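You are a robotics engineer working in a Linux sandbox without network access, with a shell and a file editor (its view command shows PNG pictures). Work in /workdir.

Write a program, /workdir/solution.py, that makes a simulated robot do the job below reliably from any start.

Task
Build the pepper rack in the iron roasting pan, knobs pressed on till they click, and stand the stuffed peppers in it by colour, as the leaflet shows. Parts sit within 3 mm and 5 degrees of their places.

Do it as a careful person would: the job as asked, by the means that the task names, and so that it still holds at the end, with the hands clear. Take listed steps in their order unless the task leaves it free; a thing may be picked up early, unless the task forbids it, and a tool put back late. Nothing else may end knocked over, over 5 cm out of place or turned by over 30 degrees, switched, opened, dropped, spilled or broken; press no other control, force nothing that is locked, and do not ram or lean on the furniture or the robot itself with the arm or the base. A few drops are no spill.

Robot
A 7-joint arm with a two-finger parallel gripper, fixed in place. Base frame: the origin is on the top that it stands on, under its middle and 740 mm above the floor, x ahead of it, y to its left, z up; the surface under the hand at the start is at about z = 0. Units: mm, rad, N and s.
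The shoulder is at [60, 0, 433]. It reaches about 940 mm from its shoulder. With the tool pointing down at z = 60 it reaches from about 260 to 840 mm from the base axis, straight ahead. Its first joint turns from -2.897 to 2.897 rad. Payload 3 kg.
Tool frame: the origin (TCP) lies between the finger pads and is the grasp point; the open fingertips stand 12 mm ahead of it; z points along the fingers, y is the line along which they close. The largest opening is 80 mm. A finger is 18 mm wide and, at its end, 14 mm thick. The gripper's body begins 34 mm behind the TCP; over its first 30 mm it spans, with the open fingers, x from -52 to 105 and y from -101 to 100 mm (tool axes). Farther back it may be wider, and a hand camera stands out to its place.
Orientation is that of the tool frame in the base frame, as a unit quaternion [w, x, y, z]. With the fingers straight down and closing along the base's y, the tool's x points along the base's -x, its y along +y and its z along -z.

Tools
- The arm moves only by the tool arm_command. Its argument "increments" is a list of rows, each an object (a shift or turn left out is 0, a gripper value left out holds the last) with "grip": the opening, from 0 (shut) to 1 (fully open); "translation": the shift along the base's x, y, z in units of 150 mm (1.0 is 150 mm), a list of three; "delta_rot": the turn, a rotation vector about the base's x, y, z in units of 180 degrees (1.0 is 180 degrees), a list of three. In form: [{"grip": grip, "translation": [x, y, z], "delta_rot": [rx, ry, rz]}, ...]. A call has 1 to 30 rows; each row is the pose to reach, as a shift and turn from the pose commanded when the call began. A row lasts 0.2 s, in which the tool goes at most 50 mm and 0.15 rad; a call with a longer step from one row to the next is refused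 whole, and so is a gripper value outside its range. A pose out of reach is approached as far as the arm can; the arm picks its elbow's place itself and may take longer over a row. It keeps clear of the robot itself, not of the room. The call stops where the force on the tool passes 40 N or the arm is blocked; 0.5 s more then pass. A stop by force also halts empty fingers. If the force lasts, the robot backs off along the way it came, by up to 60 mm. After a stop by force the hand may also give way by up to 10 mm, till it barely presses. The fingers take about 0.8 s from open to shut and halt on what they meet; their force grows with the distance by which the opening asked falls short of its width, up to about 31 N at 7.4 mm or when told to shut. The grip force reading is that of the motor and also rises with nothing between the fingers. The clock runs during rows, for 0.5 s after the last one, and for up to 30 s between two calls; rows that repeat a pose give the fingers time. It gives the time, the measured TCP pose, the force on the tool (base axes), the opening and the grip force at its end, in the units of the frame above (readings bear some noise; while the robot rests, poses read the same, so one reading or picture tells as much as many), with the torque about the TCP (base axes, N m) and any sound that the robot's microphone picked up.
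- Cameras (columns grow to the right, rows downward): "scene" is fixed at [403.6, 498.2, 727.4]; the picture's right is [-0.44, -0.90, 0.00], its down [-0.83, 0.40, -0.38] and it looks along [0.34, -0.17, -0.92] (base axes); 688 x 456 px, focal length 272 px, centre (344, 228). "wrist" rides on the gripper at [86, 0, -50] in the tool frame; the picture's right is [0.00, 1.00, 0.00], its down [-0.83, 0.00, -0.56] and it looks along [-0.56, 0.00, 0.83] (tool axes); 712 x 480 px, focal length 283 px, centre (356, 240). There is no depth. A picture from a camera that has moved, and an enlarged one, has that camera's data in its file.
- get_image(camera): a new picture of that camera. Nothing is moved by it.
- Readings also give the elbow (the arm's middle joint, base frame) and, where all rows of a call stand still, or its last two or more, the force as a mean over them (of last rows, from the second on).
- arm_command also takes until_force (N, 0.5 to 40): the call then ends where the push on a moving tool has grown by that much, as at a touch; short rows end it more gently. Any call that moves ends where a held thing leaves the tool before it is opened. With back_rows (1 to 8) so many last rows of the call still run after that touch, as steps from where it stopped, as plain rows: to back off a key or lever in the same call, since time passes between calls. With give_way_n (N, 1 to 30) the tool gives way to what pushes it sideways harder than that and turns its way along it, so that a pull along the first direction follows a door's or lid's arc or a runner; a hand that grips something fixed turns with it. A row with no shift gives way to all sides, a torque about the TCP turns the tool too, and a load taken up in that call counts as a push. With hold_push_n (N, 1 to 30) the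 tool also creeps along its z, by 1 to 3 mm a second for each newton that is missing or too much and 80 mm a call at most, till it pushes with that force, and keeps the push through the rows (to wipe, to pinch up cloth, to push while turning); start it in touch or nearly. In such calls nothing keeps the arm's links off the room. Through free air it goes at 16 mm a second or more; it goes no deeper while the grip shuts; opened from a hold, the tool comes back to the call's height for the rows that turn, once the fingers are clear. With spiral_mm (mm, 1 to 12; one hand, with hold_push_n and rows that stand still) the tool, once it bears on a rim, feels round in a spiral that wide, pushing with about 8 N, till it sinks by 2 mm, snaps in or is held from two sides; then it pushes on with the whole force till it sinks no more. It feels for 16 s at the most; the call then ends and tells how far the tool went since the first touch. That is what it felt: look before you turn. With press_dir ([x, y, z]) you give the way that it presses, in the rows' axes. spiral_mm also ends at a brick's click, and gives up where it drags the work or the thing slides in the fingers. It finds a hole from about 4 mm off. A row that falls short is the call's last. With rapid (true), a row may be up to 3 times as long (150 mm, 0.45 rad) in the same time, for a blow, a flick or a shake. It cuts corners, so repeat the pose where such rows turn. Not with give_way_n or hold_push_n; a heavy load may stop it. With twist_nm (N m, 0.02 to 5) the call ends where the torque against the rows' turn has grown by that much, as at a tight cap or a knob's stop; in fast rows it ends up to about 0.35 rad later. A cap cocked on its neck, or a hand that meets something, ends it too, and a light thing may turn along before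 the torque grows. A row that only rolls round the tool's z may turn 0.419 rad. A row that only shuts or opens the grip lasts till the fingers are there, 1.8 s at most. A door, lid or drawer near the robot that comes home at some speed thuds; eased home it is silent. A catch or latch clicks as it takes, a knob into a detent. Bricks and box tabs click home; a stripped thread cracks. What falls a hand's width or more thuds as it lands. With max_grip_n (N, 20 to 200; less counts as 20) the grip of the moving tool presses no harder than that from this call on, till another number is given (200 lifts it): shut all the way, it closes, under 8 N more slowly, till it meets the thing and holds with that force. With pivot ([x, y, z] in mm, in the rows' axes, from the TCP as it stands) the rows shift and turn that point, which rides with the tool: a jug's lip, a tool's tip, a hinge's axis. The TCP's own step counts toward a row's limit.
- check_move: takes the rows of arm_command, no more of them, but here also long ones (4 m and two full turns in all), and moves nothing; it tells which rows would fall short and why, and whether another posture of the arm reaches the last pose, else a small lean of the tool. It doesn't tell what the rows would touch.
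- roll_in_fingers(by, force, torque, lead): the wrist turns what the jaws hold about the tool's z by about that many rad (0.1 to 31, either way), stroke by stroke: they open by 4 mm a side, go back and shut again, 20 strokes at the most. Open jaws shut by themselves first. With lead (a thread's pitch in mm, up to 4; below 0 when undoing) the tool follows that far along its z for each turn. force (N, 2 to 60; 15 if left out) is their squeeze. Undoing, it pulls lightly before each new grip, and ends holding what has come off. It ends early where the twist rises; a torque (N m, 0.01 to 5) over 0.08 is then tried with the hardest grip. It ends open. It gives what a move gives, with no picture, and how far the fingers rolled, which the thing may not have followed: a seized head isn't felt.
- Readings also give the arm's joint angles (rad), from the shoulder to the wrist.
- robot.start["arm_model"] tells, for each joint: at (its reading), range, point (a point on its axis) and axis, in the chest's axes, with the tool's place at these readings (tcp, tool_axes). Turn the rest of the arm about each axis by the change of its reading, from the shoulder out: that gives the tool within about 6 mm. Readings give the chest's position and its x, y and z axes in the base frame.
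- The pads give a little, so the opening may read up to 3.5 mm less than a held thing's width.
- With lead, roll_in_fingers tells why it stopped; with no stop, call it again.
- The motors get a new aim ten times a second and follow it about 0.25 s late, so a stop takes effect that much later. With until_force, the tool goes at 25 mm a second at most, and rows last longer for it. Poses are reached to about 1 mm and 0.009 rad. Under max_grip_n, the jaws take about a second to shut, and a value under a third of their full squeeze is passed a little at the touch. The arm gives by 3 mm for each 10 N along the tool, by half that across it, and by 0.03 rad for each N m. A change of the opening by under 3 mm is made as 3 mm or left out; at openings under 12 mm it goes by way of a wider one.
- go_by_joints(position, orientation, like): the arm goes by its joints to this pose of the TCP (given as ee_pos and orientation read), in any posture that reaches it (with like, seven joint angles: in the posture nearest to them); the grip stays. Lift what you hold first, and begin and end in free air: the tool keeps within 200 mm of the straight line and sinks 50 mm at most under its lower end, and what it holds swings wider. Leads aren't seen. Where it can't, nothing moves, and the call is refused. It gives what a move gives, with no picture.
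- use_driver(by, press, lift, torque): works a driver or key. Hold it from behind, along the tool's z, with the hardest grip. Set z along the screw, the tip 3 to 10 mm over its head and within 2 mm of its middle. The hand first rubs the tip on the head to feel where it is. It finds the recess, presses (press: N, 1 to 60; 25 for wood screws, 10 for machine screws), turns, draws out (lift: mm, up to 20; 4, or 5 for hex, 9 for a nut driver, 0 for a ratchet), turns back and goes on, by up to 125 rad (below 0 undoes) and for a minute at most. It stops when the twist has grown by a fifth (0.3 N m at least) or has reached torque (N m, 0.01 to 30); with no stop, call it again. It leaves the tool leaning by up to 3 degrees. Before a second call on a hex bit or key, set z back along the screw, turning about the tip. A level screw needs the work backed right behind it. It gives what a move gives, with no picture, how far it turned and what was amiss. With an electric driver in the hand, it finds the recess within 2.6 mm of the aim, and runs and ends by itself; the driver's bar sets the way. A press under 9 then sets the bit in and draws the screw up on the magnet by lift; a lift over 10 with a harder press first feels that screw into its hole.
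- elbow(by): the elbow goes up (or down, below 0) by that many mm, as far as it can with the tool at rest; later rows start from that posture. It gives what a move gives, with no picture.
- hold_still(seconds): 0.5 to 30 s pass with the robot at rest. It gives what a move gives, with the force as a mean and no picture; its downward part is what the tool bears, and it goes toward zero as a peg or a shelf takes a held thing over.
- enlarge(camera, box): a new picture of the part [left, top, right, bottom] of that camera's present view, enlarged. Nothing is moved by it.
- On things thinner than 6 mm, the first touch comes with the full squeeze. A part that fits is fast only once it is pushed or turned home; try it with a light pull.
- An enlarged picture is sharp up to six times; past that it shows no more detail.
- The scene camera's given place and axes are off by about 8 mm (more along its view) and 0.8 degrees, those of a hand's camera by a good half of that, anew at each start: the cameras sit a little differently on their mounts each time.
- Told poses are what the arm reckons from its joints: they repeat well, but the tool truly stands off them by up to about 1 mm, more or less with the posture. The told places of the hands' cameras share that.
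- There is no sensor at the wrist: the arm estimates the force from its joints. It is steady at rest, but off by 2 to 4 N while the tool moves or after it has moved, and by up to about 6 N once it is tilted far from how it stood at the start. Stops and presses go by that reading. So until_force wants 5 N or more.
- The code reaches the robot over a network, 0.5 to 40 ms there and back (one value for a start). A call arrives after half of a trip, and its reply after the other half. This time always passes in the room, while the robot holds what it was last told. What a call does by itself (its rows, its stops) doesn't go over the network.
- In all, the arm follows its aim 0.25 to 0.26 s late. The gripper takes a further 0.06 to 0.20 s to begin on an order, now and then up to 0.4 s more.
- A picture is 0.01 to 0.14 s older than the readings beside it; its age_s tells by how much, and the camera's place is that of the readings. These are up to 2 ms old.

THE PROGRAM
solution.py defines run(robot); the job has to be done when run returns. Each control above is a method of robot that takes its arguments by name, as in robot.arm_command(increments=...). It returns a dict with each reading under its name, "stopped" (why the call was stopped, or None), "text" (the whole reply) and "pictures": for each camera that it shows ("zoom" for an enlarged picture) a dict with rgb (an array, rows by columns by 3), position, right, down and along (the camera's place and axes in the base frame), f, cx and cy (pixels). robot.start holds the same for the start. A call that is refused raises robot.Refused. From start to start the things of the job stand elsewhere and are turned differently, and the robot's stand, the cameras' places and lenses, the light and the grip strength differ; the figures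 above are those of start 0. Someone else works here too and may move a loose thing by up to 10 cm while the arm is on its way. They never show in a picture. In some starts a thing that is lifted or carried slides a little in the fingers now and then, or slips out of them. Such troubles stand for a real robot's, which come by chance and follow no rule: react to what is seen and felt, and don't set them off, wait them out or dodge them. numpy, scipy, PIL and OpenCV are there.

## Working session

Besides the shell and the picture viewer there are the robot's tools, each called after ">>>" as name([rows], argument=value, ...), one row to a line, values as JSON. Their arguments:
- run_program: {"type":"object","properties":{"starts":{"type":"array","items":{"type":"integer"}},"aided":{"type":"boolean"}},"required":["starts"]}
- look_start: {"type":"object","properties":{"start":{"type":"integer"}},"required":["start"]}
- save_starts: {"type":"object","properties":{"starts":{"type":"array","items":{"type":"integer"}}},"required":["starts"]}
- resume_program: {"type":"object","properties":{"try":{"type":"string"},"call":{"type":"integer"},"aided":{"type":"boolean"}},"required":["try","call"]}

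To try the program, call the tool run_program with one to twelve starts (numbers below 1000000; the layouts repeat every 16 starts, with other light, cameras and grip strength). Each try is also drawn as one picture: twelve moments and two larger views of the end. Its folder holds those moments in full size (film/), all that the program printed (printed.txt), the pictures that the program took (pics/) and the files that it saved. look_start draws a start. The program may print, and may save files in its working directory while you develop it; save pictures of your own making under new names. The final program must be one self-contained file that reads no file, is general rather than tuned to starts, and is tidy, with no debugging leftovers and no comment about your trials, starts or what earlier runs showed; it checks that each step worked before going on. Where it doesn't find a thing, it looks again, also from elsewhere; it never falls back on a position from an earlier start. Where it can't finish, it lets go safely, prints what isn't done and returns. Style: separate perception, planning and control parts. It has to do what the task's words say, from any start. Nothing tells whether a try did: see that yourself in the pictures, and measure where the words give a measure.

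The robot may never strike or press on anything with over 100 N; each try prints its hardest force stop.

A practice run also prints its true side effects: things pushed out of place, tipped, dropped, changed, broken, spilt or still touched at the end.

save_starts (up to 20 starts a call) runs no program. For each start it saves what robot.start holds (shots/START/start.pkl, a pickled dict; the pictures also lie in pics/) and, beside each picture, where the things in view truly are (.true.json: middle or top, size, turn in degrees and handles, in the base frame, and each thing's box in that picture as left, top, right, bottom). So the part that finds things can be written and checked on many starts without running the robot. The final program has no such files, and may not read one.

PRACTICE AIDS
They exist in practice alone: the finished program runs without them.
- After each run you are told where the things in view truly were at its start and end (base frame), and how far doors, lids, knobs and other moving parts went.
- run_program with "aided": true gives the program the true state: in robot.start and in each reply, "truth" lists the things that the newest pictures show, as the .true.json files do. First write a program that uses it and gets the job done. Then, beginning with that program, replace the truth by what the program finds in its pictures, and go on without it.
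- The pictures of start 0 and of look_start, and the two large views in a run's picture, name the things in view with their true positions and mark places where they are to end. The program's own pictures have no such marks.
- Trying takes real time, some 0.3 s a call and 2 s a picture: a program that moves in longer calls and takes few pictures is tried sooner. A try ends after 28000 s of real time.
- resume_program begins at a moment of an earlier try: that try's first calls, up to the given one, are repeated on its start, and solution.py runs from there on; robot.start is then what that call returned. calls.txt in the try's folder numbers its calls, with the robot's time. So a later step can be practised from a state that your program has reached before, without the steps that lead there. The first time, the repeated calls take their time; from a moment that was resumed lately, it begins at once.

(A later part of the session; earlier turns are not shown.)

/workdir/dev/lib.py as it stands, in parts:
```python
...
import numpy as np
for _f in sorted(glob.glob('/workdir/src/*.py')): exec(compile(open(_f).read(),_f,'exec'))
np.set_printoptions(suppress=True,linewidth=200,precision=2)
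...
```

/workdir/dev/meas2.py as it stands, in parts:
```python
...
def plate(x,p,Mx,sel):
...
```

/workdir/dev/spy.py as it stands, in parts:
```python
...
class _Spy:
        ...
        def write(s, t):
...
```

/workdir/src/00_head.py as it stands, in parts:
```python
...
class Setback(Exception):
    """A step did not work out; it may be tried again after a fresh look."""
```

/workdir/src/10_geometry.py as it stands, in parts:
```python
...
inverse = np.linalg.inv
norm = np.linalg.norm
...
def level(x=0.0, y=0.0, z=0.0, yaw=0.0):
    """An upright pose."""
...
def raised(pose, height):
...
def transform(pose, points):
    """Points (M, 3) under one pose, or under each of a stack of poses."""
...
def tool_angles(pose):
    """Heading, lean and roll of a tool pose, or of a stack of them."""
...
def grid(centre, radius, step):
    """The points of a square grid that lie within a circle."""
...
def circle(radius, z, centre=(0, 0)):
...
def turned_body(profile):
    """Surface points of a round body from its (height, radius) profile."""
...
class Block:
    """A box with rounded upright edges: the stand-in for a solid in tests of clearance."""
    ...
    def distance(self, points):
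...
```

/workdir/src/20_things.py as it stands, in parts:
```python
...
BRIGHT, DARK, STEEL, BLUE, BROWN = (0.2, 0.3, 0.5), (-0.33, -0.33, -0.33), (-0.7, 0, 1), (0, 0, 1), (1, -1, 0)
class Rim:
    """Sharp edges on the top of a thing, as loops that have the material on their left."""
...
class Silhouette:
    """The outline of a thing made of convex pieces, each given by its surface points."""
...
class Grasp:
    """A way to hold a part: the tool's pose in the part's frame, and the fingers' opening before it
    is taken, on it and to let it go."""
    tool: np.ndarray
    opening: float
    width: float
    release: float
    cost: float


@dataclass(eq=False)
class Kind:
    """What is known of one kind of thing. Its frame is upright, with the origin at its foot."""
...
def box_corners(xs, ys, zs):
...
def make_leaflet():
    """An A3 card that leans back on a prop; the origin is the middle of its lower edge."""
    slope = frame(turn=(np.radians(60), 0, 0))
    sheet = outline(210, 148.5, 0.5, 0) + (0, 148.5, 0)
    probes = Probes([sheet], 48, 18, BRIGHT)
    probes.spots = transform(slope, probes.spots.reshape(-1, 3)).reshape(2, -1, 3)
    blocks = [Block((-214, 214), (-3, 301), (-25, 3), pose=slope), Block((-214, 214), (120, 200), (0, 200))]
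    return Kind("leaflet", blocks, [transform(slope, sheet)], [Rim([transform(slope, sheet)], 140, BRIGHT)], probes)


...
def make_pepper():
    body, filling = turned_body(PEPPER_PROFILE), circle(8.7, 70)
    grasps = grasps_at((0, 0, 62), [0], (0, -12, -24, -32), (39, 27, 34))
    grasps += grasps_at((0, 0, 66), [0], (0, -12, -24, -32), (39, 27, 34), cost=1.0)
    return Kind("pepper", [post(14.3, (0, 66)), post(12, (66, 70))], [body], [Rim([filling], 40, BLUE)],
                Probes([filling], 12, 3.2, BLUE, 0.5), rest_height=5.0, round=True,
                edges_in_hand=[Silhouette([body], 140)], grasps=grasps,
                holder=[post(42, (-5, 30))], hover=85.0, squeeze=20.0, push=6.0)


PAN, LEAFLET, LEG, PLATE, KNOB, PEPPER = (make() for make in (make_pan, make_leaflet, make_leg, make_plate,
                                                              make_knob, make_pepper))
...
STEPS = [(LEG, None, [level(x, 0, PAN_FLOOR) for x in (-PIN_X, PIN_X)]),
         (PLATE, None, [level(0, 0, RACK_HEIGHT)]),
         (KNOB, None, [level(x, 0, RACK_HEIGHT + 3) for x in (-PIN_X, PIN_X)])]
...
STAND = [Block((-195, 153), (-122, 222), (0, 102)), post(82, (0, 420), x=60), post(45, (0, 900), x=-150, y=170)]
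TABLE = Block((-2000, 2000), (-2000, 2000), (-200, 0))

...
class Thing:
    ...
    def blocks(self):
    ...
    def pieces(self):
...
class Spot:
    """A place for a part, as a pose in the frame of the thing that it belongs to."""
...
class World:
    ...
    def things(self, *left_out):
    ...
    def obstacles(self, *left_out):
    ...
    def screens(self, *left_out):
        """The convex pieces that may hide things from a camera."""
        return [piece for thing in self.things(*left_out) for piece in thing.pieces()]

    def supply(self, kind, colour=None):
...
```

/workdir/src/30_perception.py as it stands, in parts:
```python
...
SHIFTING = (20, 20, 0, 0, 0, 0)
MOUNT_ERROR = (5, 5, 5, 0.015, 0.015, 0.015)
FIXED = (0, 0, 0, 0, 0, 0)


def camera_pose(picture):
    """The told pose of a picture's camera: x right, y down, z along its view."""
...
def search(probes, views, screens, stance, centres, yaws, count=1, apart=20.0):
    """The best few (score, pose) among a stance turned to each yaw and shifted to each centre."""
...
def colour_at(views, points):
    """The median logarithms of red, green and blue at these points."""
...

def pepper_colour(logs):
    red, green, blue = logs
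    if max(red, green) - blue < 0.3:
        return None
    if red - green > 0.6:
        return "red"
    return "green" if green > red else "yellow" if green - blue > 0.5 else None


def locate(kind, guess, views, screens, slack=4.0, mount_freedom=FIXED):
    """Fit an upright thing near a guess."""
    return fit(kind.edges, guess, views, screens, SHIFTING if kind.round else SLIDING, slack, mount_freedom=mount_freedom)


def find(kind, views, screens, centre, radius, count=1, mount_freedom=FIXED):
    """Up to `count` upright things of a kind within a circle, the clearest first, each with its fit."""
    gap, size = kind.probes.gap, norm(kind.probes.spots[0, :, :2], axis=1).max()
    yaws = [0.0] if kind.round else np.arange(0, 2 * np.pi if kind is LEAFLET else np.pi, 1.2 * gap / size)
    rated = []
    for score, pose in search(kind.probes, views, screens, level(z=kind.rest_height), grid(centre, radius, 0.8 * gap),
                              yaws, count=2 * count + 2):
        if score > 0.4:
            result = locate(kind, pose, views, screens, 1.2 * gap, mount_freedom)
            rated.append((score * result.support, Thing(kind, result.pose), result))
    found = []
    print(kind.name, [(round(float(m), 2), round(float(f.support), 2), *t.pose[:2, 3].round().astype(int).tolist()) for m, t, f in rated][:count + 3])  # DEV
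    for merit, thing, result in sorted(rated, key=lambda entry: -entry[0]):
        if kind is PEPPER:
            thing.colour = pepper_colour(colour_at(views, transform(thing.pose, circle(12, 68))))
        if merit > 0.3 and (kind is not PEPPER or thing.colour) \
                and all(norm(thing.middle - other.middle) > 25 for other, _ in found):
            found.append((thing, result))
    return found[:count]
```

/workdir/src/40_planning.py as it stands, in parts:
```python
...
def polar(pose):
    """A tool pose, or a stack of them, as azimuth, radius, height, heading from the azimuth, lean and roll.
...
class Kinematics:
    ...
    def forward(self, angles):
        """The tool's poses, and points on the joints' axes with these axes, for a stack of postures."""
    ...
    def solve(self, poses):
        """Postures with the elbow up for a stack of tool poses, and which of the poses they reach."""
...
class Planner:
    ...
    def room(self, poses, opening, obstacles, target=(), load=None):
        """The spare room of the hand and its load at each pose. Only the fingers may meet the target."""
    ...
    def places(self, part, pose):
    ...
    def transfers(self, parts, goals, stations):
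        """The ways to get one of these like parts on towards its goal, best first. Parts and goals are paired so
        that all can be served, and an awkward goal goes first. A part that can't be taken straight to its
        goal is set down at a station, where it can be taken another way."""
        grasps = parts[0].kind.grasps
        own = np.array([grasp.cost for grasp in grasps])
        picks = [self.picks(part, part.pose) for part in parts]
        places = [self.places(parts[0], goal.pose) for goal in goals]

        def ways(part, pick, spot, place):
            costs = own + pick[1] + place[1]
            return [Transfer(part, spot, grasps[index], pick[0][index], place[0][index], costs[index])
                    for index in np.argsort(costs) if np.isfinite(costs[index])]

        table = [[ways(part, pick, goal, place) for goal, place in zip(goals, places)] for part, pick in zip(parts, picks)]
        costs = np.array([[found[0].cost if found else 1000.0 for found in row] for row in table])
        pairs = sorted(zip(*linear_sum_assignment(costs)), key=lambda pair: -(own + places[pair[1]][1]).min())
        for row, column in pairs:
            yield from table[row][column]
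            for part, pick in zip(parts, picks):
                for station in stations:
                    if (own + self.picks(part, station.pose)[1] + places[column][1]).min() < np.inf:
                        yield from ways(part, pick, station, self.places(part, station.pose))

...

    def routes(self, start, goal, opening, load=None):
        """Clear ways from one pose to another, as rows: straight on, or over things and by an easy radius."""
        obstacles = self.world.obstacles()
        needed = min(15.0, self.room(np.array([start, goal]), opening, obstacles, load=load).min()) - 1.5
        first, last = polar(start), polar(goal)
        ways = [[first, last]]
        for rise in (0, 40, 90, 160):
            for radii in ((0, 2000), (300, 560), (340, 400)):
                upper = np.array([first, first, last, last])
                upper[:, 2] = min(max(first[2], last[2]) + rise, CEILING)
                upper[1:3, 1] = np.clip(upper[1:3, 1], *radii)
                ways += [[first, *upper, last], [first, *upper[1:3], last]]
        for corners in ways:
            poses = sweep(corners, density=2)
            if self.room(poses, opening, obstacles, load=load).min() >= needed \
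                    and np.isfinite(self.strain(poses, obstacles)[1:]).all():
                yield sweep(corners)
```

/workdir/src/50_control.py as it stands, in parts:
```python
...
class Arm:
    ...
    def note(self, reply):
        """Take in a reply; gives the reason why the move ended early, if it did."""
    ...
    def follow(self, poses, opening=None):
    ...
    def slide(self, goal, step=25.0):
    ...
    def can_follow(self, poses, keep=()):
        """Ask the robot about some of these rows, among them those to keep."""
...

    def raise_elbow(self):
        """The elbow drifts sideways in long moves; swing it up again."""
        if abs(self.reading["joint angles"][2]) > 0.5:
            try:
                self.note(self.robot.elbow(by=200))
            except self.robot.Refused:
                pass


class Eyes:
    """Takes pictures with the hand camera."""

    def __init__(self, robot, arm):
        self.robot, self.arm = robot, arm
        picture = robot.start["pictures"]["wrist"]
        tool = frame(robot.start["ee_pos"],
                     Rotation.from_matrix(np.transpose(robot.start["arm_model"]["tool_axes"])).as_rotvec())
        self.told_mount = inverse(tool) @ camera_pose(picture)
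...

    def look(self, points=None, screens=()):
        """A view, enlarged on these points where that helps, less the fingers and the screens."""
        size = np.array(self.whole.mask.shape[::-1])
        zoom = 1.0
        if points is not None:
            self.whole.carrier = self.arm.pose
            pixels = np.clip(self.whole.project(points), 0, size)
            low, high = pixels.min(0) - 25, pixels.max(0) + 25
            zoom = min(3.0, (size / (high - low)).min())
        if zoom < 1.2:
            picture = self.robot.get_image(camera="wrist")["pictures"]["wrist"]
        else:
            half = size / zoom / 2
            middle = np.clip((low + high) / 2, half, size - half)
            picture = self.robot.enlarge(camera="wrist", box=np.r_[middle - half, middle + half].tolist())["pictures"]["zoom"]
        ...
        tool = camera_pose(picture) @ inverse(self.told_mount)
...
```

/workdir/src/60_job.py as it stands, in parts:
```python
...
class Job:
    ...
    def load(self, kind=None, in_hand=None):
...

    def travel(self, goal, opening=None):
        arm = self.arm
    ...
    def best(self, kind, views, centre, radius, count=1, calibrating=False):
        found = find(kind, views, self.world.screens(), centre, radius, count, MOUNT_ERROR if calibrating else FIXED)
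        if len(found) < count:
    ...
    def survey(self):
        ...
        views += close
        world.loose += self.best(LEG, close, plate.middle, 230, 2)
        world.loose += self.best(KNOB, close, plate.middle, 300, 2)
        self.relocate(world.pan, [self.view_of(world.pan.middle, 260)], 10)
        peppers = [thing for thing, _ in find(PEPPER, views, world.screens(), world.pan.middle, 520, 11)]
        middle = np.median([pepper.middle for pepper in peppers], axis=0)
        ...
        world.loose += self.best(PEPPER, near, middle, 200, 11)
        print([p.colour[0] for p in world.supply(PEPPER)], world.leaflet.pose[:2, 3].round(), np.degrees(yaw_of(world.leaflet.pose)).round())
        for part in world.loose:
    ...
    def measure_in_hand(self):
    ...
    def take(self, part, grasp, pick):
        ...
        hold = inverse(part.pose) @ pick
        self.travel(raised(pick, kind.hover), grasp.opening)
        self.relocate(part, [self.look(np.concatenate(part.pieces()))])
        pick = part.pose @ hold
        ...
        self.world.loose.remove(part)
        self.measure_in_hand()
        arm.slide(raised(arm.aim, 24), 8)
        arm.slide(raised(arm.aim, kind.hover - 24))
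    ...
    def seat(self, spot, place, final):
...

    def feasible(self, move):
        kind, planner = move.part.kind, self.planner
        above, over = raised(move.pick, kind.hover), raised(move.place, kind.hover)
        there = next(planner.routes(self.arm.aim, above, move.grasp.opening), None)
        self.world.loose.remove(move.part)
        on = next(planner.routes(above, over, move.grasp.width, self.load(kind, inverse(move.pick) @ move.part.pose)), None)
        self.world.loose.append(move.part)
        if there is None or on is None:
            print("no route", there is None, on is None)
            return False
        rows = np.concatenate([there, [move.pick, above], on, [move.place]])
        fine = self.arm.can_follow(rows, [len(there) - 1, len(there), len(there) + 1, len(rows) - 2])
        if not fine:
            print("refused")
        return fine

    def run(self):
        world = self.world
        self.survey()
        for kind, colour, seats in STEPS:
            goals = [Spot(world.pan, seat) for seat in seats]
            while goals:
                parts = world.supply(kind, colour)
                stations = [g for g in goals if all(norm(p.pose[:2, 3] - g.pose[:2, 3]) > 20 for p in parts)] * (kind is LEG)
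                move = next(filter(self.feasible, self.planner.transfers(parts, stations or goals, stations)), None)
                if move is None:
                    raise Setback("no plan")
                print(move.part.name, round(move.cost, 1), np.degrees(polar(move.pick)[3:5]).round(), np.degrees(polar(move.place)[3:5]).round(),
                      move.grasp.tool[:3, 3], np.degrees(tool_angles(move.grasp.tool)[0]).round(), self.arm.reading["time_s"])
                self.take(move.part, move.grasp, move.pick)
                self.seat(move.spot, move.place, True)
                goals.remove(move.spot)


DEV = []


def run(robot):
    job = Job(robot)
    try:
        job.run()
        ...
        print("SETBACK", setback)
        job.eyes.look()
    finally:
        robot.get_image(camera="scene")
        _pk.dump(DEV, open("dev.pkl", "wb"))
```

View /workdir/m0.png

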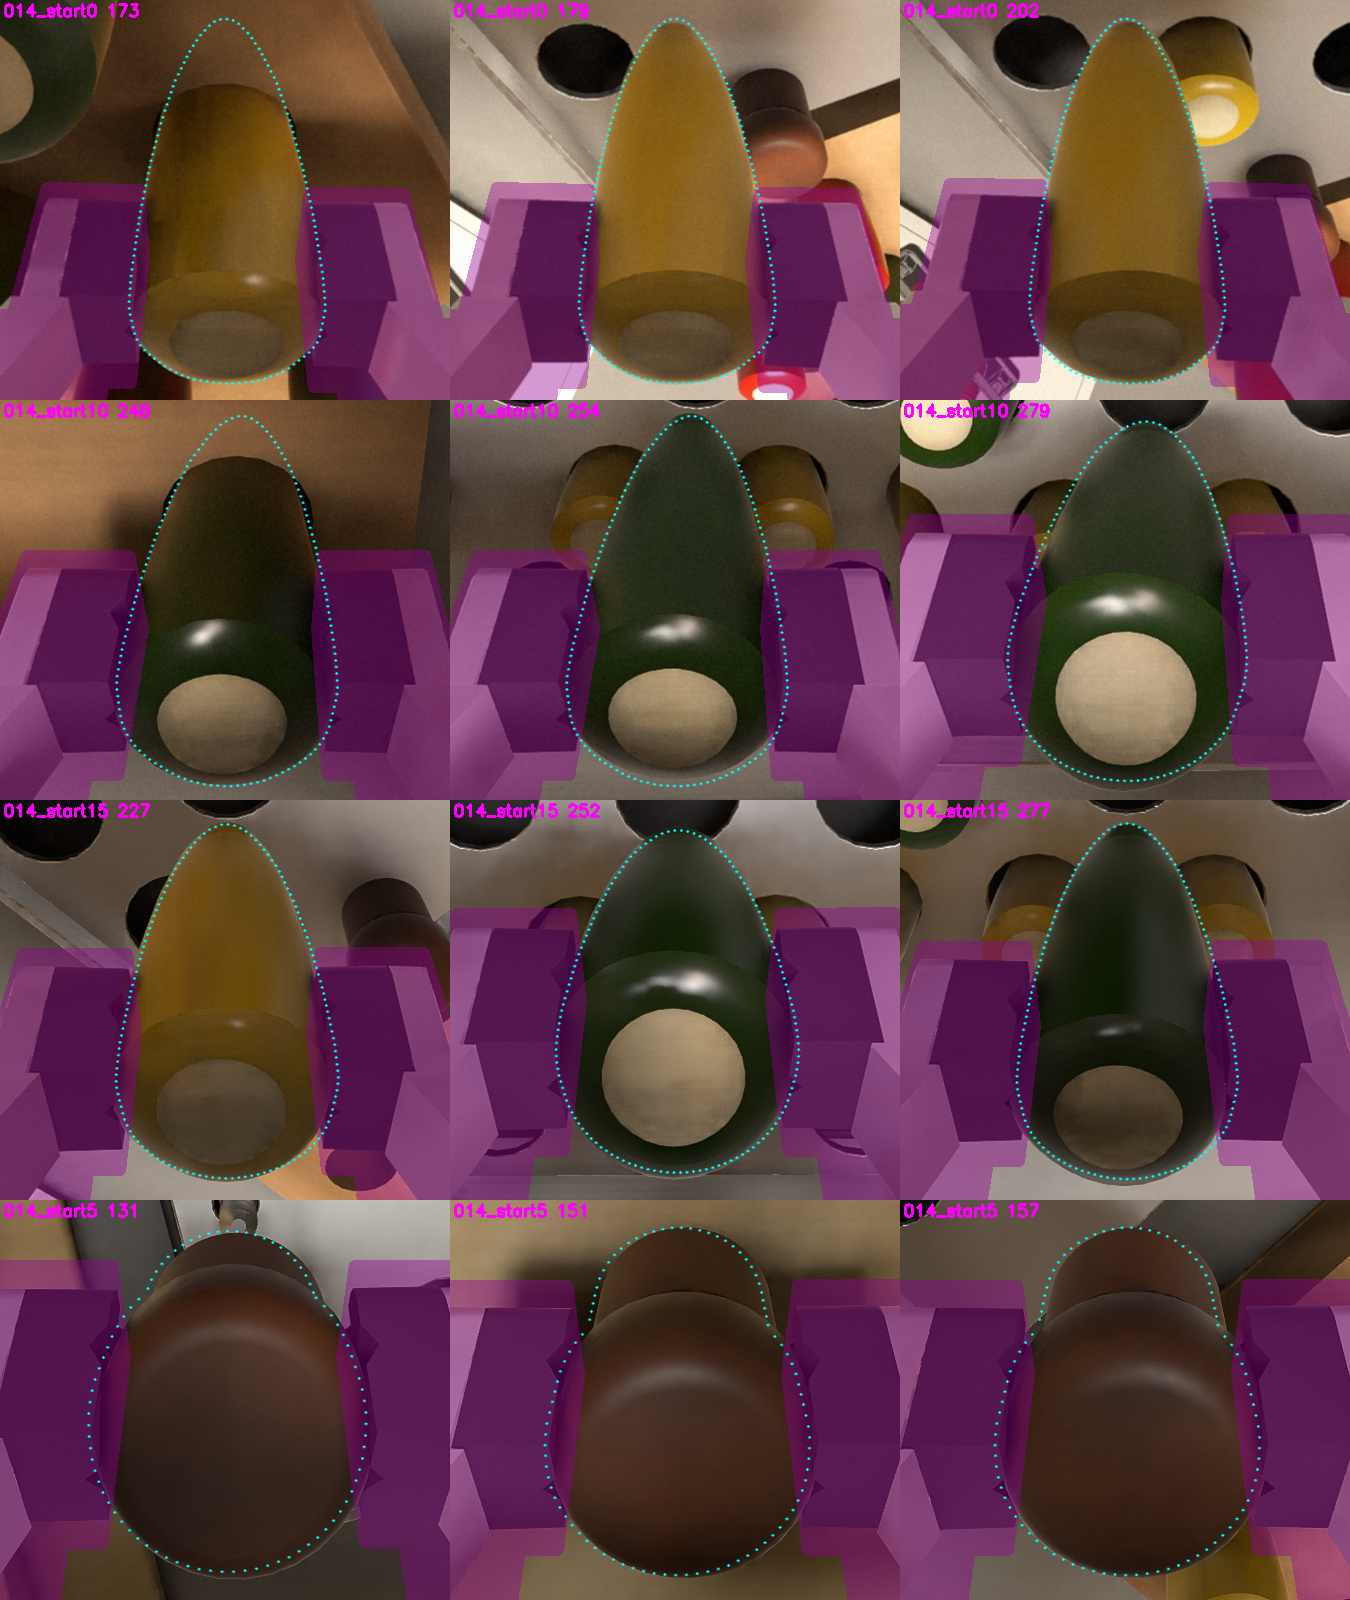

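```bash
cd /workdir && python - <<'EOF'
def sub(p,a,b):
    p='/workdir/src/'+p; s=open(p).read(); assert a in s,(p,a); open(p,'w').write(s.replace(a,b))
def between(p,a,b,new):
    p='/workdir/src/'+p; s=open(p).read(); i=s.index(a); j=s.index(b,i); open(p,'w').write(s[:i]+new+s[j:])
sub('20_things.py',"circle(8.7, 70)","circle(8.3, 68.8)")
sub('20_things.py',"edges_in_hand=[Silhouette([body], 140)]","edges_in_hand=[Silhouette([body], 140), Rim([filling], 60, BLUE)]")
sub('20_things.py',"Block((-214, 214), (120, 200), (0, 200))]","Block((-214, 214), (120, 200), (0, 200)),\n              Block((-214, 214), (45, 120), (0, 75))]")
sub('20_things.py',"return [piece for thing in self.things(*left_out) for piece in thing.pieces()]","return STAND_PIECES + [piece for thing in self.things(*left_out) for piece in thing.pieces()]")
sub('20_things.py',"TABLE = Block(","STAND_PIECES = [box_corners((-195, 153), (-122, 222), (65, 102)), turned_body([(100, 80), (240, 80)]) + (60, 0, 0)]\nTABLE = Block(")
sub('30_perception.py',"MOUNT_ERROR = (5, 5, 5,","MOUNT_ERROR = (4, 4, 8,")
between('30_perception.py',"def pepper_colour","def locate",'''def pepper_colour(views, pose):
    """The skin's colour, judged against the pepper's own pale filling; None if it isn't a pepper's."""
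    skin, filling = (colour_at(views, transform(pose, circle(radius, 68))) for radius in (11.5, 4))
    distances = {name: norm(skin - filling - shade) for name, shade in SKIN_SHADES.items()}
    name = min(distances, key=distances.get)
    DEVC.append((skin - filling).round(2))  # DEV
    return name if distances[name] < 0.9 else None


''')
sub('30_perception.py',"FIXED = (0, 0, 0, 0, 0, 0)\n",'''FIXED = (0, 0, 0, 0, 0, 0)
DEVC = []  # DEV
SKIN_SHADES = {"yellow": (-0.1, -0.25, -1.2), "red": (-0.35, -1.6, -1.5), "green": (-1.4, -1.05, -1.6), None: (0, 0, 0)}
''')
sub('30_perception.py',"pepper_colour(colour_at(views, transform(thing.pose, circle(12, 68))))","pepper_colour(views, thing.pose)")
sub('30_perception.py',"def find(kind, views, screens, centre, radius, count=1, mount_freedom=FIXED):","def find(kind, views, world, centre, radius, count=1, mount_freedom=FIXED):")
sub('30_perception.py','''    rated = []
    for score, pose in search(kind.probes, views, screens, level(z=kind.rest_height), grid(centre, radius, 0.8 * gap),
                              yaws, count=2 * count + 2):''','''    screens, centres = world.screens(), grid(centre, radius, 0.8 * gap)
    for block in STAND + [block for thing in world.things() for block in thing.blocks()]:
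        centres = centres[block.distance(np.c_[centres, np.full(len(centres), kind.rest_height + 20)]) > 0]
    rated = []
    for score, pose in search(kind.probes, views, screens, level(z=kind.rest_height), centres, yaws, 2 * count + 2):''')
between('50_control.py',"    def raise_elbow","class Eyes",'''    def take_posture(self, angles):
        """Swing the elbow round to another posture that holds the tool where it is."""
        x, y, z, w = Rotation.from_matrix(self.aim[:3, :3]).as_quat()
        try:
            reply = self.robot.go_by_joints(position=self.aim[:3, 3].tolist(), orientation=[w, x, y, z],
                                            like=angles.tolist())
        except self.robot.Refused:
            return
        if self.note(reply):
            self.aim = self.pose


''')
sub('40_planning.py',"    def routes(self",'''    def better_posture(self, pose, angles, opening, load=None):
        """The elbow drifts sideways in long moves. Gives the upright posture for this pose, if the arm is far
        from it and the hand has room to change over."""
        (upright,), (reached,) = self.kinematics.solve(pose[None])
        if reached and abs(angles[2]) - abs(upright[2]) > 0.3:
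            poses, _, _ = self.kinematics.forward(np.linspace(angles, upright, 7))
            if self.room(poses, opening, self.world.obstacles(), load=load).min() > 12:
                return upright
        return None

    def routes(self''')
between('60_job.py',"    def travel","    def look(",'''    def mend_posture(self):
        arm = self.arm
        angles = self.planner.better_posture(arm.aim, np.array(arm.reading["joint angles"]), arm.opening, self.load())
        if angles is not None:
            arm.take_posture(angles)

    def travel(self, goal, opening=None):
        """Go to a pose, in stretches between which the posture is mended."""
        arm = self.arm
        for _ in range(6):
            self.mend_posture()
            for route in self.planner.routes(arm.aim, goal, max(arm.opening, opening or 0), self.load()):
                swing = np.abs(polar(route)[:, 0] - polar(arm.aim)[0])
                stretch = route[swing < 0.9] if swing.max() > 1.3 else route
                if arm.can_follow(stretch):
                    break
            else:
                break
            arm.follow(stretch, opening)
            if len(stretch) == len(route):
                return self.mend_posture()
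        raise Setback("no clear way for the hand")

''')
sub('60_job.py',"find(kind, views, self.world.screens(), centre","find(kind, views, self.world, centre")
sub('60_job.py',"find(PEPPER, views, world.screens(), world.pan.middle, 520, 11)]","find(PEPPER, views, world, world.pan.middle, 520, 11)]")
sub('60_job.py',"self.best(LEG, close, plate.middle, 230, 2)","self.best(LEG, close, plate.middle, 210, 2)")
sub('60_job.py',"        print([p.colour[0]","        DEV.append((0, 'colours', DEVC[:]))\n        print([p.colour[0]")
between('60_job.py',"    def feasible","DEV = []",'''    def feasible(self, move):
        kind, planner = move.part.kind, self.planner
        above, over = raised(move.pick, kind.hover), raised(move.place, kind.hover)
        self.world.loose.remove(move.part)
        on = next(planner.routes(above, over, move.grasp.width, self.load(kind, inverse(move.pick) @ move.part.pose)), None)
        self.world.loose.append(move.part)
        if on is None:
            print("no route")
            return False
        try:
            self.travel(above, move.grasp.opening)
        except Setback as e:
            print("cannot go", e)
            return False
        rows = np.concatenate([[move.pick, above], on, [move.place]])
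        fine = self.arm.can_follow(rows, [0, 1, len(rows) - 2])
        if not fine:
            print("refused")
        return fine

    def run(self):
        world = self.world
        self.survey()
        for kind, colour, seats in STEPS:
            goals = [Spot(world.pan, seat) for seat in seats]
            while goals:
                parts = world.supply(kind, colour)
                stations = [g for g in goals if all(norm(p.pose[:2, 3] - g.pose[:2, 3]) > 20 for p in parts)] * (kind is LEG)
                move = next(filter(self.feasible, self.planner.transfers(parts, goals, stations)), None)
                if move is None:
                    raise Setback("no plan")
                print(move.part.name, round(move.cost, 1), np.degrees(polar(move.pick)[3:5]).round(), np.degrees(polar(move.place)[3:5]).round(),
                      move.grasp.tool[:3, 3], np.degrees(tool_angles(move.grasp.tool)[0]).round(), self.arm.reading["time_s"], move.final)
                self.take(move.part, move.grasp, move.pick)
                self.seat(move.spot, move.place, move.final)
                if move.final:
                    goals.remove(move.spot)


''')
sub('60_job.py',"        self.travel(raised(pick, kind.hover), grasp.opening)\n","")
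sub('40_planning.py',"    cost: float\n\n\nclass Planner","    cost: float\n    final: bool\n\n\nclass Planner")
sub('40_planning.py',"def ways(part, pick, spot, place):","def ways(part, pick, spot, place, final=True):")
sub('40_planning.py',"place[0][index], costs[index])","place[0][index], costs[index], final)")
sub('40_planning.py',"self.places(part, station.pose))","self.places(part, station.pose), False)")
sub('60_job.py','''        self.measure_in_hand()
        arm.slide(raised(arm.aim, 24), 8)''','''        self.measure_in_hand()
        arm.slide(raised(arm.aim, 24), 8)''')
sub('60_job.py','''        job.eyes.look()
''','''        job.eyes.look()
        job.arm.slide(raised(job.arm.aim, max(5, 200 - job.arm.aim[2, 3])))
        job.eyes.look()
''')
EOF
./mk.sh dev/spy.py
```

```text
1353 solution.py
```

>>> run_program(starts=[1,2,7,11,12,14,22,24], aided=true)

```text
start 1: the program ran to its end; ended at 104 s after 81 calls; force stops 0; side effects: roast leg is still touched; picture: runs/015_start1/film.png
truly, at the start (base frame, mm): iron roasting pan middle [278.0, -95.0, 10.0], turned -137.0 degrees; rack leg middle [114.0, -220.0, 38.0], turned -135.0 degrees; rack leg middle [64.0, -269.0, 38.0], turned -135.0 degrees; holed plate middle [146.0, -400.0, 29.0], turned -135.0 degrees; stuffed pepper middle [516.0, 190.0, 40.0], turned -135.0 degrees; stuffed pepper middle [516.0, 111.0, 40.0], turned -135.0 degrees; stuffed pepper middle [436.0, 32.0, 40.0], turned -135.0 degrees; stuffed pepper middle [515.0, 32.0, 40.0], turned -135.0 degrees; stuffed pepper middle [476.0, 151.0, 40.0], turned -135.0 degrees; stuffed pepper middle [397.0, 71.0, 40.0], turned -135.0 degrees; stuffed pepper middle [595.0, 111.0, 40.0], turned -135.0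 degrees; stuffed pepper middle [476.0, 71.0, 40.0], turned -135.0 degrees; stuffed pepper middle [436.0, 111.0, 40.0], turned -135.0 degrees; stuffed pepper middle [555.0, 150.0, 40.0], turned -135.0 degrees; stuffed pepper middle [476.0, -8.0, 40.0], turned -135.0 degrees; wooden knob middle [28.0, -337.0, 24.0], turned 25.0 degrees
truly, at the end (base frame, mm): iron roasting pan middle [278.0, -95.0, 10.0], turned -137.0 degrees; rack leg middle [114.0, -220.0, 38.0], turned -135.0 degrees; rack leg middle [362.0, -17.0, 173.0], turned -132.0 degrees; holed plate middle [146.0, -400.0, 29.0], turned -135.0 degrees; stuffed pepper middle [516.0, 190.0, 40.0], turned -135.0 degrees; stuffed pepper middle [516.0, 111.0, 40.0], turned -135.0 degrees; stuffed pepper middle [436.0, 32.0, 40.0], turned -135.0 degrees; stuffed pepper middle [515.0, 32.0, 40.0], turned -135.0 degrees; stuffed pepper middle [476.0, 151.0, 40.0], turned -135.0 degrees; stuffed pepper middle [397.0, 71.0, 40.0], turned -135.0 degrees; stuffed pepper middle [595.0, 111.0, 40.0], turned -135.0 degrees; stuffed pepper middle [476.0, 71.0, 40.0], turned -135.0 degrees; stuffed pepper middle [436.0, 111.0, 40.0], turned -135.0 degrees; stuffed pepper middle [555.0, 150.0, 40.0], turned -135.0 degrees; stuffed pepper middle [476.0, -8.0, 40.0], turned -135.0 degrees; wooden knob middle [28.0, -337.0, 24.0], turned 25.0 degrees
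cpu 26 calls 82 .6 0.8] 7.3
[71]  in hand 0.86 72 [ 0.2 -0.4 -1.8] [-0.4 -0.6  3.6] 7.3
[72]  see pan 0.83 87 [-0.7  0.6] 0.02
[76]  seated [ 0.8 -0.1 16.5] [] [-0.3, -0.2, 1.5]
[77]  in hand 0.64 55 [-0.7 -0.5 -0.3] [ 2.6 -0.1  1.1] 7.3
[77] SETBACK the part did not go home

start 2: the program ran to its end; ended at 52 s after 35 calls; force stops 0; side effects: none; picture: runs/015_start2/film.png
truly, at the start (base frame, mm): iron roasting pan middle [396.0, 0.0, 10.0], turned -141.0 degrees; rack leg middle [217.0, -113.0, 38.0], turned -138.0 degrees; rack leg middle [165.0, -160.0, 38.0], turned -138.0 degrees; holed plate middle [239.0, -295.0, 29.0], turned -138.0 degrees; stuffed pepper middle [622.0, 296.0, 40.0], turned -135.0 degrees; stuffed pepper middle [622.0, 217.0, 40.0], turned -135.0 degrees; stuffed pepper middle [542.0, 138.0, 40.0], turned -135.0 degrees; stuffed pepper middle [622.0, 138.0, 40.0], turned -135.0 degrees; stuffed pepper middle [582.0, 257.0, 40.0], turned -135.0 degrees; stuffed pepper middle [503.0, 177.0, 40.0], turned -135.0 degrees; stuffed pepper middle [701.0, 217.0, 40.0], turned -135.0 degrees; stuffed pepper middle [582.0, 177.0, 40.0], turned -135.0 degrees; stuffed pepper middle [542.0, 217.0, 40.0], turned -135.0 degrees; stuffed pepper middle [661.0, 257.0, 40.0], turned -135.0 degrees; stuffed pepper middle [582.0, 98.0, 40.0], turned -135.0 degrees; wooden knob middle [105.0, -225.0, 24.0], turned -76.0 degrees
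truly, at the end (base frame, mm): iron roasting pan middle [396.0, 0.0, 10.0], turned -141.0 degrees; rack leg middle [217.0, -113.0, 38.0], turned -138.0 degrees; rack leg middle [165.0, -160.0, 38.0], turned -138.0 degrees; holed plate middle [239.0, -295.0, 29.0], turned -138.0 degrees; stuffed pepper middle [622.0, 296.0, 40.0], turned -135.0 degrees; stuffed pepper middle [622.0, 217.0, 40.0], turned -135.0 degrees; stuffed pepper middle [542.0, 138.0, 40.0], turned -135.0 degrees; stuffed pepper middle [622.0, 138.0, 40.0], turned -135.0 degrees; stuffed pepper middle [582.0, 257.0, 40.0], turned -135.0 degrees; stuffed pepper middle [503.0, 177.0, 40.0], turned -135.0 degrees; stuffed pepper middle [701.0, 217.0, 40.0], turned -135.0 degrees; stuffed pepper middle [582.0, 177.0, 40.0], turned -135.0 degrees; stuffed pepper middle [542.0, 217.0, 40.0], turned -135.0 degrees; stuffed pepper middle [661.0, 257.0, 40.0], turned -135.0 degrees; stuffed pepper middle [582.0, 98.0, 40.0], turned -135.0 degrees; wooden knob middle [105.0, -225.0, 24.0], turned -76.0 degrees
cpu 22 calls 36 .82, 166, -159), (0.28, 0.41, 284, -103), (0.42, 0.64, 150, -141), (0.44, 0.72, 230, -127)]
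[31] knob [(0.76, 0.99, 105, -224), (0.28, 0.4, 192, -278), (0.24, 0.34, 153, -310), (0.29, 0.42, 275, -263), (0.28, 0.4, 229, -246)]
[31] SETBACK a knob was not found

start 7: the program ran to its end; ended at 500 s after 449 calls; force stops 0; side effects: none; picture: runs/015_start7/film.png
truly, at the start (base frame, mm): iron roasting pan middle [325.0, -58.0, 10.0], turned -136.0 degrees; rack leg middle [149.0, -185.0, 38.0], turned -135.0 degrees; rack leg middle [100.0, -234.0, 38.0], turned -135.0 degrees; holed plate middle [181.0, -365.0, 29.0], turned -135.0 degrees; stuffed pepper middle [551.0, 225.0, 40.0], turned -135.0 degrees; stuffed pepper middle [551.0, 146.0, 40.0], turned -135.0 degrees; stuffed pepper middle [472.0, 67.0, 40.0], turned -135.0 degrees; stuffed pepper middle [551.0, 67.0, 40.0], turned -135.0 degrees; stuffed pepper middle [511.0, 186.0, 40.0], turned -135.0 degrees; stuffed pepper middle [432.0, 107.0, 40.0], turned -135.0 degrees; stuffed pepper middle [630.0, 146.0, 40.0], turned -135.0 degrees; stuffed pepper middle [511.0, 107.0, 40.0], turned -135.0 degrees; stuffed pepper middle [472.0, 146.0, 40.0], turned -135.0 degrees; stuffed pepper middle [590.0, 186.0, 40.0], turned -135.0 degrees; stuffed pepper middle [511.0, 27.0, 40.0], turned -135.0 degrees; wooden knob middle [50.0, -284.0, 24.0], turned 45.0 degrees
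truly, at the end (base frame, mm): iron roasting pan middle [325.0, -58.0, 10.0], turned -136.0 degrees; rack leg middle [407.0, 21.0, 35.0], turned -136.0 degrees; holed plate middle [325.0, -58.0, 52.0], turned -136.0 degrees; stuffed pepper middle [241.0, -79.0, 40.0], turned 149.0 degrees; stuffed pepper middle [302.0, -142.0, 40.0], turned 164.0 degrees; stuffed pepper middle [410.0, -39.0, 40.0], turned 164.0 degrees; stuffed pepper middle [349.0, 25.0, 40.0], turned 164.0 degrees; stuffed pepper middle [338.0, -106.0, 40.0], turned -166.0 degrees; stuffed pepper middle [374.0, -73.0, 40.0], turned 179.0 degrees; stuffed pepper middle [312.0, -9.0, 40.0], turned 164.0 degrees; stuffed pepper middle [278.0, -44.0, 40.0], turned 179.0 degrees; stuffed pepper middle [361.0, -23.0, 40.0], turned -136.0 degrees; stuffed pepper middle [325.0, -57.0, 40.0], turned -136.0 degrees; stuffed pepper middle [289.0, -92.0, 40.0], turned -151.0 degrees; wooden knob middle [243.0, -138.0, 64.0], turned 89.0 degrees; wooden knob middle [407.0, 21.0, 64.0], turned 151.0 degrees
cpu 54 calls 450 0.1  -0.  -33. ] 25.7
[439]  in hand 0.68 101 [ 0.1 -0.3 -0.3] [0.2 0.1 1.2] 25.7
[440]  see pan 0.98 122 [-0.2 -0.4] -0.0
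[444]  seated [ 0.2 -0.7  0.1] [] [-0.3, -1.4, -0.3]
[448]  see pan 0.99 136 [-0.3  0.1] 0.01
[448]  check 1.0 40 [-0.4 -0.3]
[448] DONE

start 11: the program ran to its end; ended at 128 s after 109 calls; force stops 0; side effects: none; picture: runs/015_start11/film.png
truly, at the start (base frame, mm): iron roasting pan middle [304.0, 201.0, 10.0], turned -166.0 degrees; rack leg middle [236.0, -25.0, 38.0], turned -90.0 degrees; rack leg middle [236.0, -95.0, 38.0], turned -90.0 degrees; holed plate middle [386.0, -130.0, 29.0], turned -90.0 degrees; stuffed pepper middle [230.0, 549.0, 40.0], turned -90.0 degrees; stuffed pepper middle [286.0, 493.0, 40.0], turned -90.0 degrees; stuffed pepper middle [286.0, 381.0, 40.0], turned -90.0 degrees; stuffed pepper middle [342.0, 437.0, 40.0], turned -90.0 degrees; stuffed pepper middle [230.0, 493.0, 40.0], turned -90.0 degrees; stuffed pepper middle [230.0, 381.0, 40.0], turned -90.0 degrees; stuffed pepper middle [342.0, 549.0, 40.0], turned -90.0 degrees; stuffed pepper middle [286.0, 437.0, 40.0], turned -90.0 degrees; stuffed pepper middle [230.0, 437.0, 40.0], turned -90.0 degrees; stuffed pepper middle [286.0, 549.0, 40.0], turned -90.0 degrees; stuffed pepper middle [342.0, 381.0, 40.0], turned -90.0 degrees; wooden knob middle [236.0, -165.0, 24.0], turned 90.0 degrees
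truly, at the end (base frame, mm): iron roasting pan middle [304.0, 201.0, 10.0], turned -166.0 degrees; rack leg middle [235.0, -25.0, 38.0], turned -90.0 degrees; rack leg middle [193.0, 174.0, 35.0], turned 14.0 degrees; holed plate middle [386.0, -130.0, 29.0], turned -90.0 degrees; stuffed pepper middle [230.0, 549.0, 40.0], turned -90.0 degrees; stuffed pepper middle [286.0, 493.0, 40.0], turned -90.0 degrees; stuffed pepper middle [286.0, 381.0, 40.0], turned -90.0 degrees; stuffed pepper middle [342.0, 437.0, 40.0], turned -90.0 degrees; stuffed pepper middle [230.0, 493.0, 40.0], turned -90.0 degrees; stuffed pepper middle [230.0, 381.0, 40.0], turned -90.0 degrees; stuffed pepper middle [342.0, 549.0, 40.0], turned -90.0 degrees; stuffed pepper middle [286.0, 437.0, 40.0], turned -90.0 degrees; stuffed pepper middle [230.0, 437.0, 40.0], turned -90.0 degrees; stuffed pepper middle [286.0, 549.0, 40.0], turned -90.0 degrees; stuffed pepper middle [342.0, 381.0, 40.0], turned -90.0 degrees; wooden knob middle [236.0, -165.0, 24.0], turned 90.0 degrees
cpu 28 calls 110 [ 0.  0. 43.] 90.0 119.8 True
[99]  see leg 0.92 133 [0.3 0.8] 0.31
[103]  in hand 0.99 80 [-11.4  -0.4 -15.4] [ -0.7 -19.8   0.2] 7.7
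[105] SETBACK a move ended early: stopped in row 3: the held thing left the tool; the commanded pose is now the measured one

start 12: the program ran to its end; ended at 179 s after 157 calls; force stops 0; side effects: none; picture: runs/015_start12/film.png
truly, at the start (base frame, mm): iron roasting pan middle [336.0, -136.0, 10.0], turned -132.0 degrees; rack leg middle [114.0, -220.0, 38.0], turned -135.0 degrees; rack leg middle [64.0, -269.0, 38.0], turned -135.0 degrees; holed plate middle [146.0, -400.0, 29.0], turned -135.0 degrees; stuffed pepper middle [516.0, 190.0, 40.0], turned -135.0 degrees; stuffed pepper middle [516.0, 111.0, 40.0], turned -135.0 degrees; stuffed pepper middle [436.0, 32.0, 40.0], turned -135.0 degrees; stuffed pepper middle [515.0, 32.0, 40.0], turned -135.0 degrees; stuffed pepper middle [476.0, 151.0, 40.0], turned -135.0 degrees; stuffed pepper middle [397.0, 71.0, 40.0], turned -135.0 degrees; stuffed pepper middle [595.0, 111.0, 40.0], turned -135.0 degrees; stuffed pepper middle [476.0, 71.0, 40.0], turned -135.0 degrees; stuffed pepper middle [436.0, 111.0, 40.0], turned -135.0 degrees; stuffed pepper middle [555.0, 151.0, 40.0], turned -135.0 degrees; stuffed pepper middle [476.0, -8.0, 40.0], turned -135.0 degrees; wooden knob middle [44.0, -323.0, 24.0], turned 47.0 degrees
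truly, at the end (base frame, mm): wooden knob middle [25.0, -371.0, 24.0], turned 29.0 degrees; ribbed parts board middle [100.0, -354.0, 11.0], turned -135.0 degrees; rack leaflet middle [513.0, -324.0, 133.0], turned -136.0 degrees
cpu 30 calls 158 .8] ['snap'] [-0.5, 1.5, 2.6]
[146]  see pan 0.98 245 [ 0.2 -0. ] 0.04
[146]  check 0.98 63 [ 0.7 -0.3]
[149] knob 0.4 [-48.  -0.] [-4. -0.] [ 0.  0. 25.] 0.0 172.7 True
[150]  see knob 0.59 42 [0.2 0.3] 0.0
[153] SETBACK the fingers did not close on the part

start 14: the program ran to its end; ended at 511 s after 465 calls; force stops 0; side effects: none; picture: runs/015_start14/film.png
truly, at the start (base frame, mm): iron roasting pan middle [281.0, -91.0, 10.0], turned -130.0 degrees; rack leg middle [114.0, -220.0, 38.0], turned -135.0 degrees; rack leg middle [64.0, -269.0, 38.0], turned -135.0 degrees; holed plate middle [146.0, -400.0, 29.0], turned -135.0 degrees; stuffed pepper middle [516.0, 190.0, 40.0], turned -135.0 degrees; stuffed pepper middle [516.0, 111.0, 40.0], turned -135.0 degrees; stuffed pepper middle [436.0, 32.0, 40.0], turned -135.0 degrees; stuffed pepper middle [515.0, 32.0, 40.0], turned -135.0 degrees; stuffed pepper middle [476.0, 151.0, 40.0], turned -135.0 degrees; stuffed pepper middle [397.0, 71.0, 40.0], turned -135.0 degrees; stuffed pepper middle [595.0, 111.0, 40.0], turned -135.0 degrees; stuffed pepper middle [476.0, 71.0, 40.0], turned -135.0 degrees; stuffed pepper middle [436.0, 111.0, 40.0], turned -135.0 degrees; stuffed pepper middle [555.0, 150.0, 40.0], turned -135.0 degrees; stuffed pepper middle [476.0, -8.0, 40.0], turned -135.0 degrees; wooden knob middle [15.0, -319.0, 24.0], turned 45.0 degrees
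truly, at the end (base frame, mm): iron roasting pan middle [281.0, -91.0, 10.0], turned -130.0 degrees; rack leg middle [207.0, -177.0, 35.0], turned -130.0 degrees; holed plate middle [281.0, -90.0, 52.0], turned -131.0 degrees; stuffed pepper middle [199.0, -118.0, 40.0], turned 154.0 degrees; stuffed pepper middle [296.0, -4.0, 40.0], turned 169.0 degrees; stuffed pepper middle [363.0, -62.0, 40.0], turned -176.0 degrees; stuffed pepper middle [266.0, -175.0, 40.0], turned -176.0 degrees; stuffed pepper middle [331.0, -99.0, 40.0], turned -176.0 degrees; stuffed pepper middle [299.0, -138.0, 40.0], turned -161.0 degrees; stuffed pepper middle [231.0, -81.0, 40.0], turned 173.0 degrees; stuffed pepper middle [265.0, -42.0, 40.0], turned -175.0 degrees; stuffed pepper middle [314.0, -51.0, 40.0], turned -131.0 degrees; stuffed pepper middle [282.0, -90.0, 40.0], turned -131.0 degrees; stuffed pepper middle [249.0, -129.0, 40.0], turned -176.0 degrees; wooden knob middle [355.0, -4.0, 64.0], turned 155.0 degrees; wooden knob middle [207.0, -177.0, 64.0], turned -142.0 degrees
cpu 53 calls 466 -0.2 -0.8 56.1] 26.0
[455]  in hand 0.76 110 [-3.2 -0.7  3.3] [-0.  -0.6 64.8] 26.0
[456]  see pan 0.95 196 [-0.8  0.2] 0.24
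[460]  seated [-0.3 -0.1  0. ] [] [-1.7, -0.7, -0.4]
[464]  see pan 0.96 186 [0.5 0.2] 0.02
[464]  check 1.0 40 [-1.1 -0.2]
[464] DONE

start 22: the program ran to its end; ended at 375 s after 404 calls; force stops 0; side effects: none; picture: runs/015_start22/film.png
truly, at the start (base frame, mm): iron roasting pan middle [528.0, 138.0, 10.0], turned -128.0 degrees; rack leg middle [361.0, 28.0, 38.0], turned -135.0 degrees; rack leg middle [312.0, -22.0, 38.0], turned -135.0 degrees; holed plate middle [393.0, -153.0, 29.0], turned -135.0 degrees; stuffed pepper middle [763.0, 438.0, 40.0], turned -135.0 degrees; stuffed pepper middle [763.0, 358.0, 40.0], turned -135.0 degrees; stuffed pepper middle [684.0, 279.0, 40.0], turned -135.0 degrees; stuffed pepper middle [763.0, 279.0, 40.0], turned -135.0 degrees; stuffed pepper middle [723.0, 398.0, 40.0], turned -135.0 degrees; stuffed pepper middle [644.0, 319.0, 40.0], turned -135.0 degrees; stuffed pepper middle [842.0, 358.0, 40.0], turned -135.0 degrees; stuffed pepper middle [723.0, 319.0, 40.0], turned -135.0 degrees; stuffed pepper middle [684.0, 358.0, 40.0], turned -135.0 degrees; stuffed pepper middle [803.0, 398.0, 40.0], turned -135.0 degrees; stuffed pepper middle [723.0, 240.0, 40.0], turned -135.0 degrees; wooden knob middle [266.0, -115.0, 24.0], turned 17.0 degrees
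truly, at the end (base frame, mm): iron roasting pan middle [528.0, 138.0, 10.0], turned -128.0 degrees; holed plate middle [527.0, 137.0, 52.0], turned -128.0 degrees; stuffed pepper middle [763.0, 438.0, 40.0], turned -135.0 degrees; stuffed pepper middle [763.0, 358.0, 40.0], turned -135.0 degrees; stuffed pepper middle [684.0, 279.0, 40.0], turned -135.0 degrees; stuffed pepper middle [763.0, 279.0, 40.0], turned -135.0 degrees; stuffed pepper middle [508.0, 183.0, 40.0], turned -173.0 degrees; stuffed pepper middle [578.0, 130.0, 40.0], turned -173.0 degrees; stuffed pepper middle [842.0, 358.0, 40.0], turned -135.0 degrees; stuffed pepper middle [477.0, 143.0, 40.0], turned -173.0 degrees; stuffed pepper middle [558.0, 176.0, 40.0], turned -128.0 degrees; stuffed pepper middle [526.0, 136.0, 40.0], turned 67.0 degrees; stuffed pepper middle [497.0, 97.0, 40.0], turned -128.0 degrees; wooden knob middle [458.0, 48.0, 64.0], turned 54.0 degrees; wooden knob middle [598.0, 227.0, 64.0], turned 97.0 degrees; ribbed parts board middle [347.0, -107.0, 11.0], turned -135.0 degrees
cpu 54 calls 405  pan 0.82 143 [-0.3  0. ] -0.15
[354]  seated [-0.4  0.3  0.1] [] [-0.7, -0.8, 4.4]
[358]  see pan 0.9 162 [0.  0.1] 0.04
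[358]  check 1.0 40 [-0.3 -0.7]
[379] cannot go no clear way for the hand
[400] cannot go no clear way for the hand
[400] SETBACK no plan

start 24: the program ran to its end; ended at 141 s after 126 calls; force stops 0; side effects: roast knob is still touched; picture: runs/015_start24/film.png
truly, at the start (base frame, mm): iron roasting pan middle [555.0, 148.0, 10.0], turned -136.0 degrees; rack leg middle [357.0, 29.0, 38.0], turned -137.0 degrees; rack leg middle [306.0, -19.0, 38.0], turned -137.0 degrees; holed plate middle [383.0, -152.0, 29.0], turned -137.0 degrees; stuffed pepper middle [763.0, 438.0, 40.0], turned -135.0 degrees; stuffed pepper middle [763.0, 358.0, 40.0], turned -135.0 degrees; stuffed pepper middle [684.0, 279.0, 40.0], turned -135.0 degrees; stuffed pepper middle [763.0, 279.0, 40.0], turned -135.0 degrees; stuffed pepper middle [723.0, 398.0, 40.0], turned -135.0 degrees; stuffed pepper middle [644.0, 319.0, 40.0], turned -135.0 degrees; stuffed pepper middle [842.0, 358.0, 40.0], turned -135.0 degrees; stuffed pepper middle [723.0, 319.0, 40.0], turned -135.0 degrees; stuffed pepper middle [684.0, 358.0, 40.0], turned -135.0 degrees; stuffed pepper middle [803.0, 398.0, 40.0], turned -135.0 degrees; stuffed pepper middle [723.0, 240.0, 40.0], turned -135.0 degrees; wooden knob middle [255.0, -67.0, 24.0], turned 43.0 degrees
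truly, at the end (base frame, mm): iron roasting pan middle [555.0, 148.0, 10.0], turned -136.0 degrees; rack leg middle [637.0, 227.0, 35.0], turned -136.0 degrees; rack leg middle [473.0, 69.0, 35.0], turned -136.0 degrees; holed plate middle [555.0, 149.0, 52.0], turned -136.0 degrees; stuffed pepper middle [763.0, 438.0, 40.0], turned -135.0 degrees; stuffed pepper middle [763.0, 358.0, 40.0], turned -135.0 degrees; stuffed pepper middle [684.0, 279.0, 40.0], turned -135.0 degrees; stuffed pepper middle [763.0, 279.0, 40.0], turned -135.0 degrees; stuffed pepper middle [723.0, 398.0, 40.0], turned -135.0 degrees; stuffed pepper middle [644.0, 319.0, 40.0], turned -135.0 degrees; stuffed pepper middle [842.0, 358.0, 40.0], turned -135.0 degrees; stuffed pepper middle [723.0, 319.0, 40.0], turned -135.0 degrees; stuffed pepper middle [684.0, 358.0, 40.0], turned -135.0 degrees; stuffed pepper middle [803.0, 398.0, 40.0], turned -135.0 degrees; stuffed pepper middle [723.0, 240.0, 40.0], turned -135.0 degrees; wooden knob middle [255.0, -67.0, 24.0], turned 43.0 degrees
cpu 29 calls 127 ([poses, poses[-1:]]))
    ~~~~~~~~~~~^^^^^^^^^^^^^^^^^^^^^^^^^^^^^^^^^^^^^
  File "solution.py", line 973, in follow
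    raise Setback(f"a move ended early: {ended[:90]}")
<run_path>.Setback: a move ended early: out of reach, approached as far as the arm can
```

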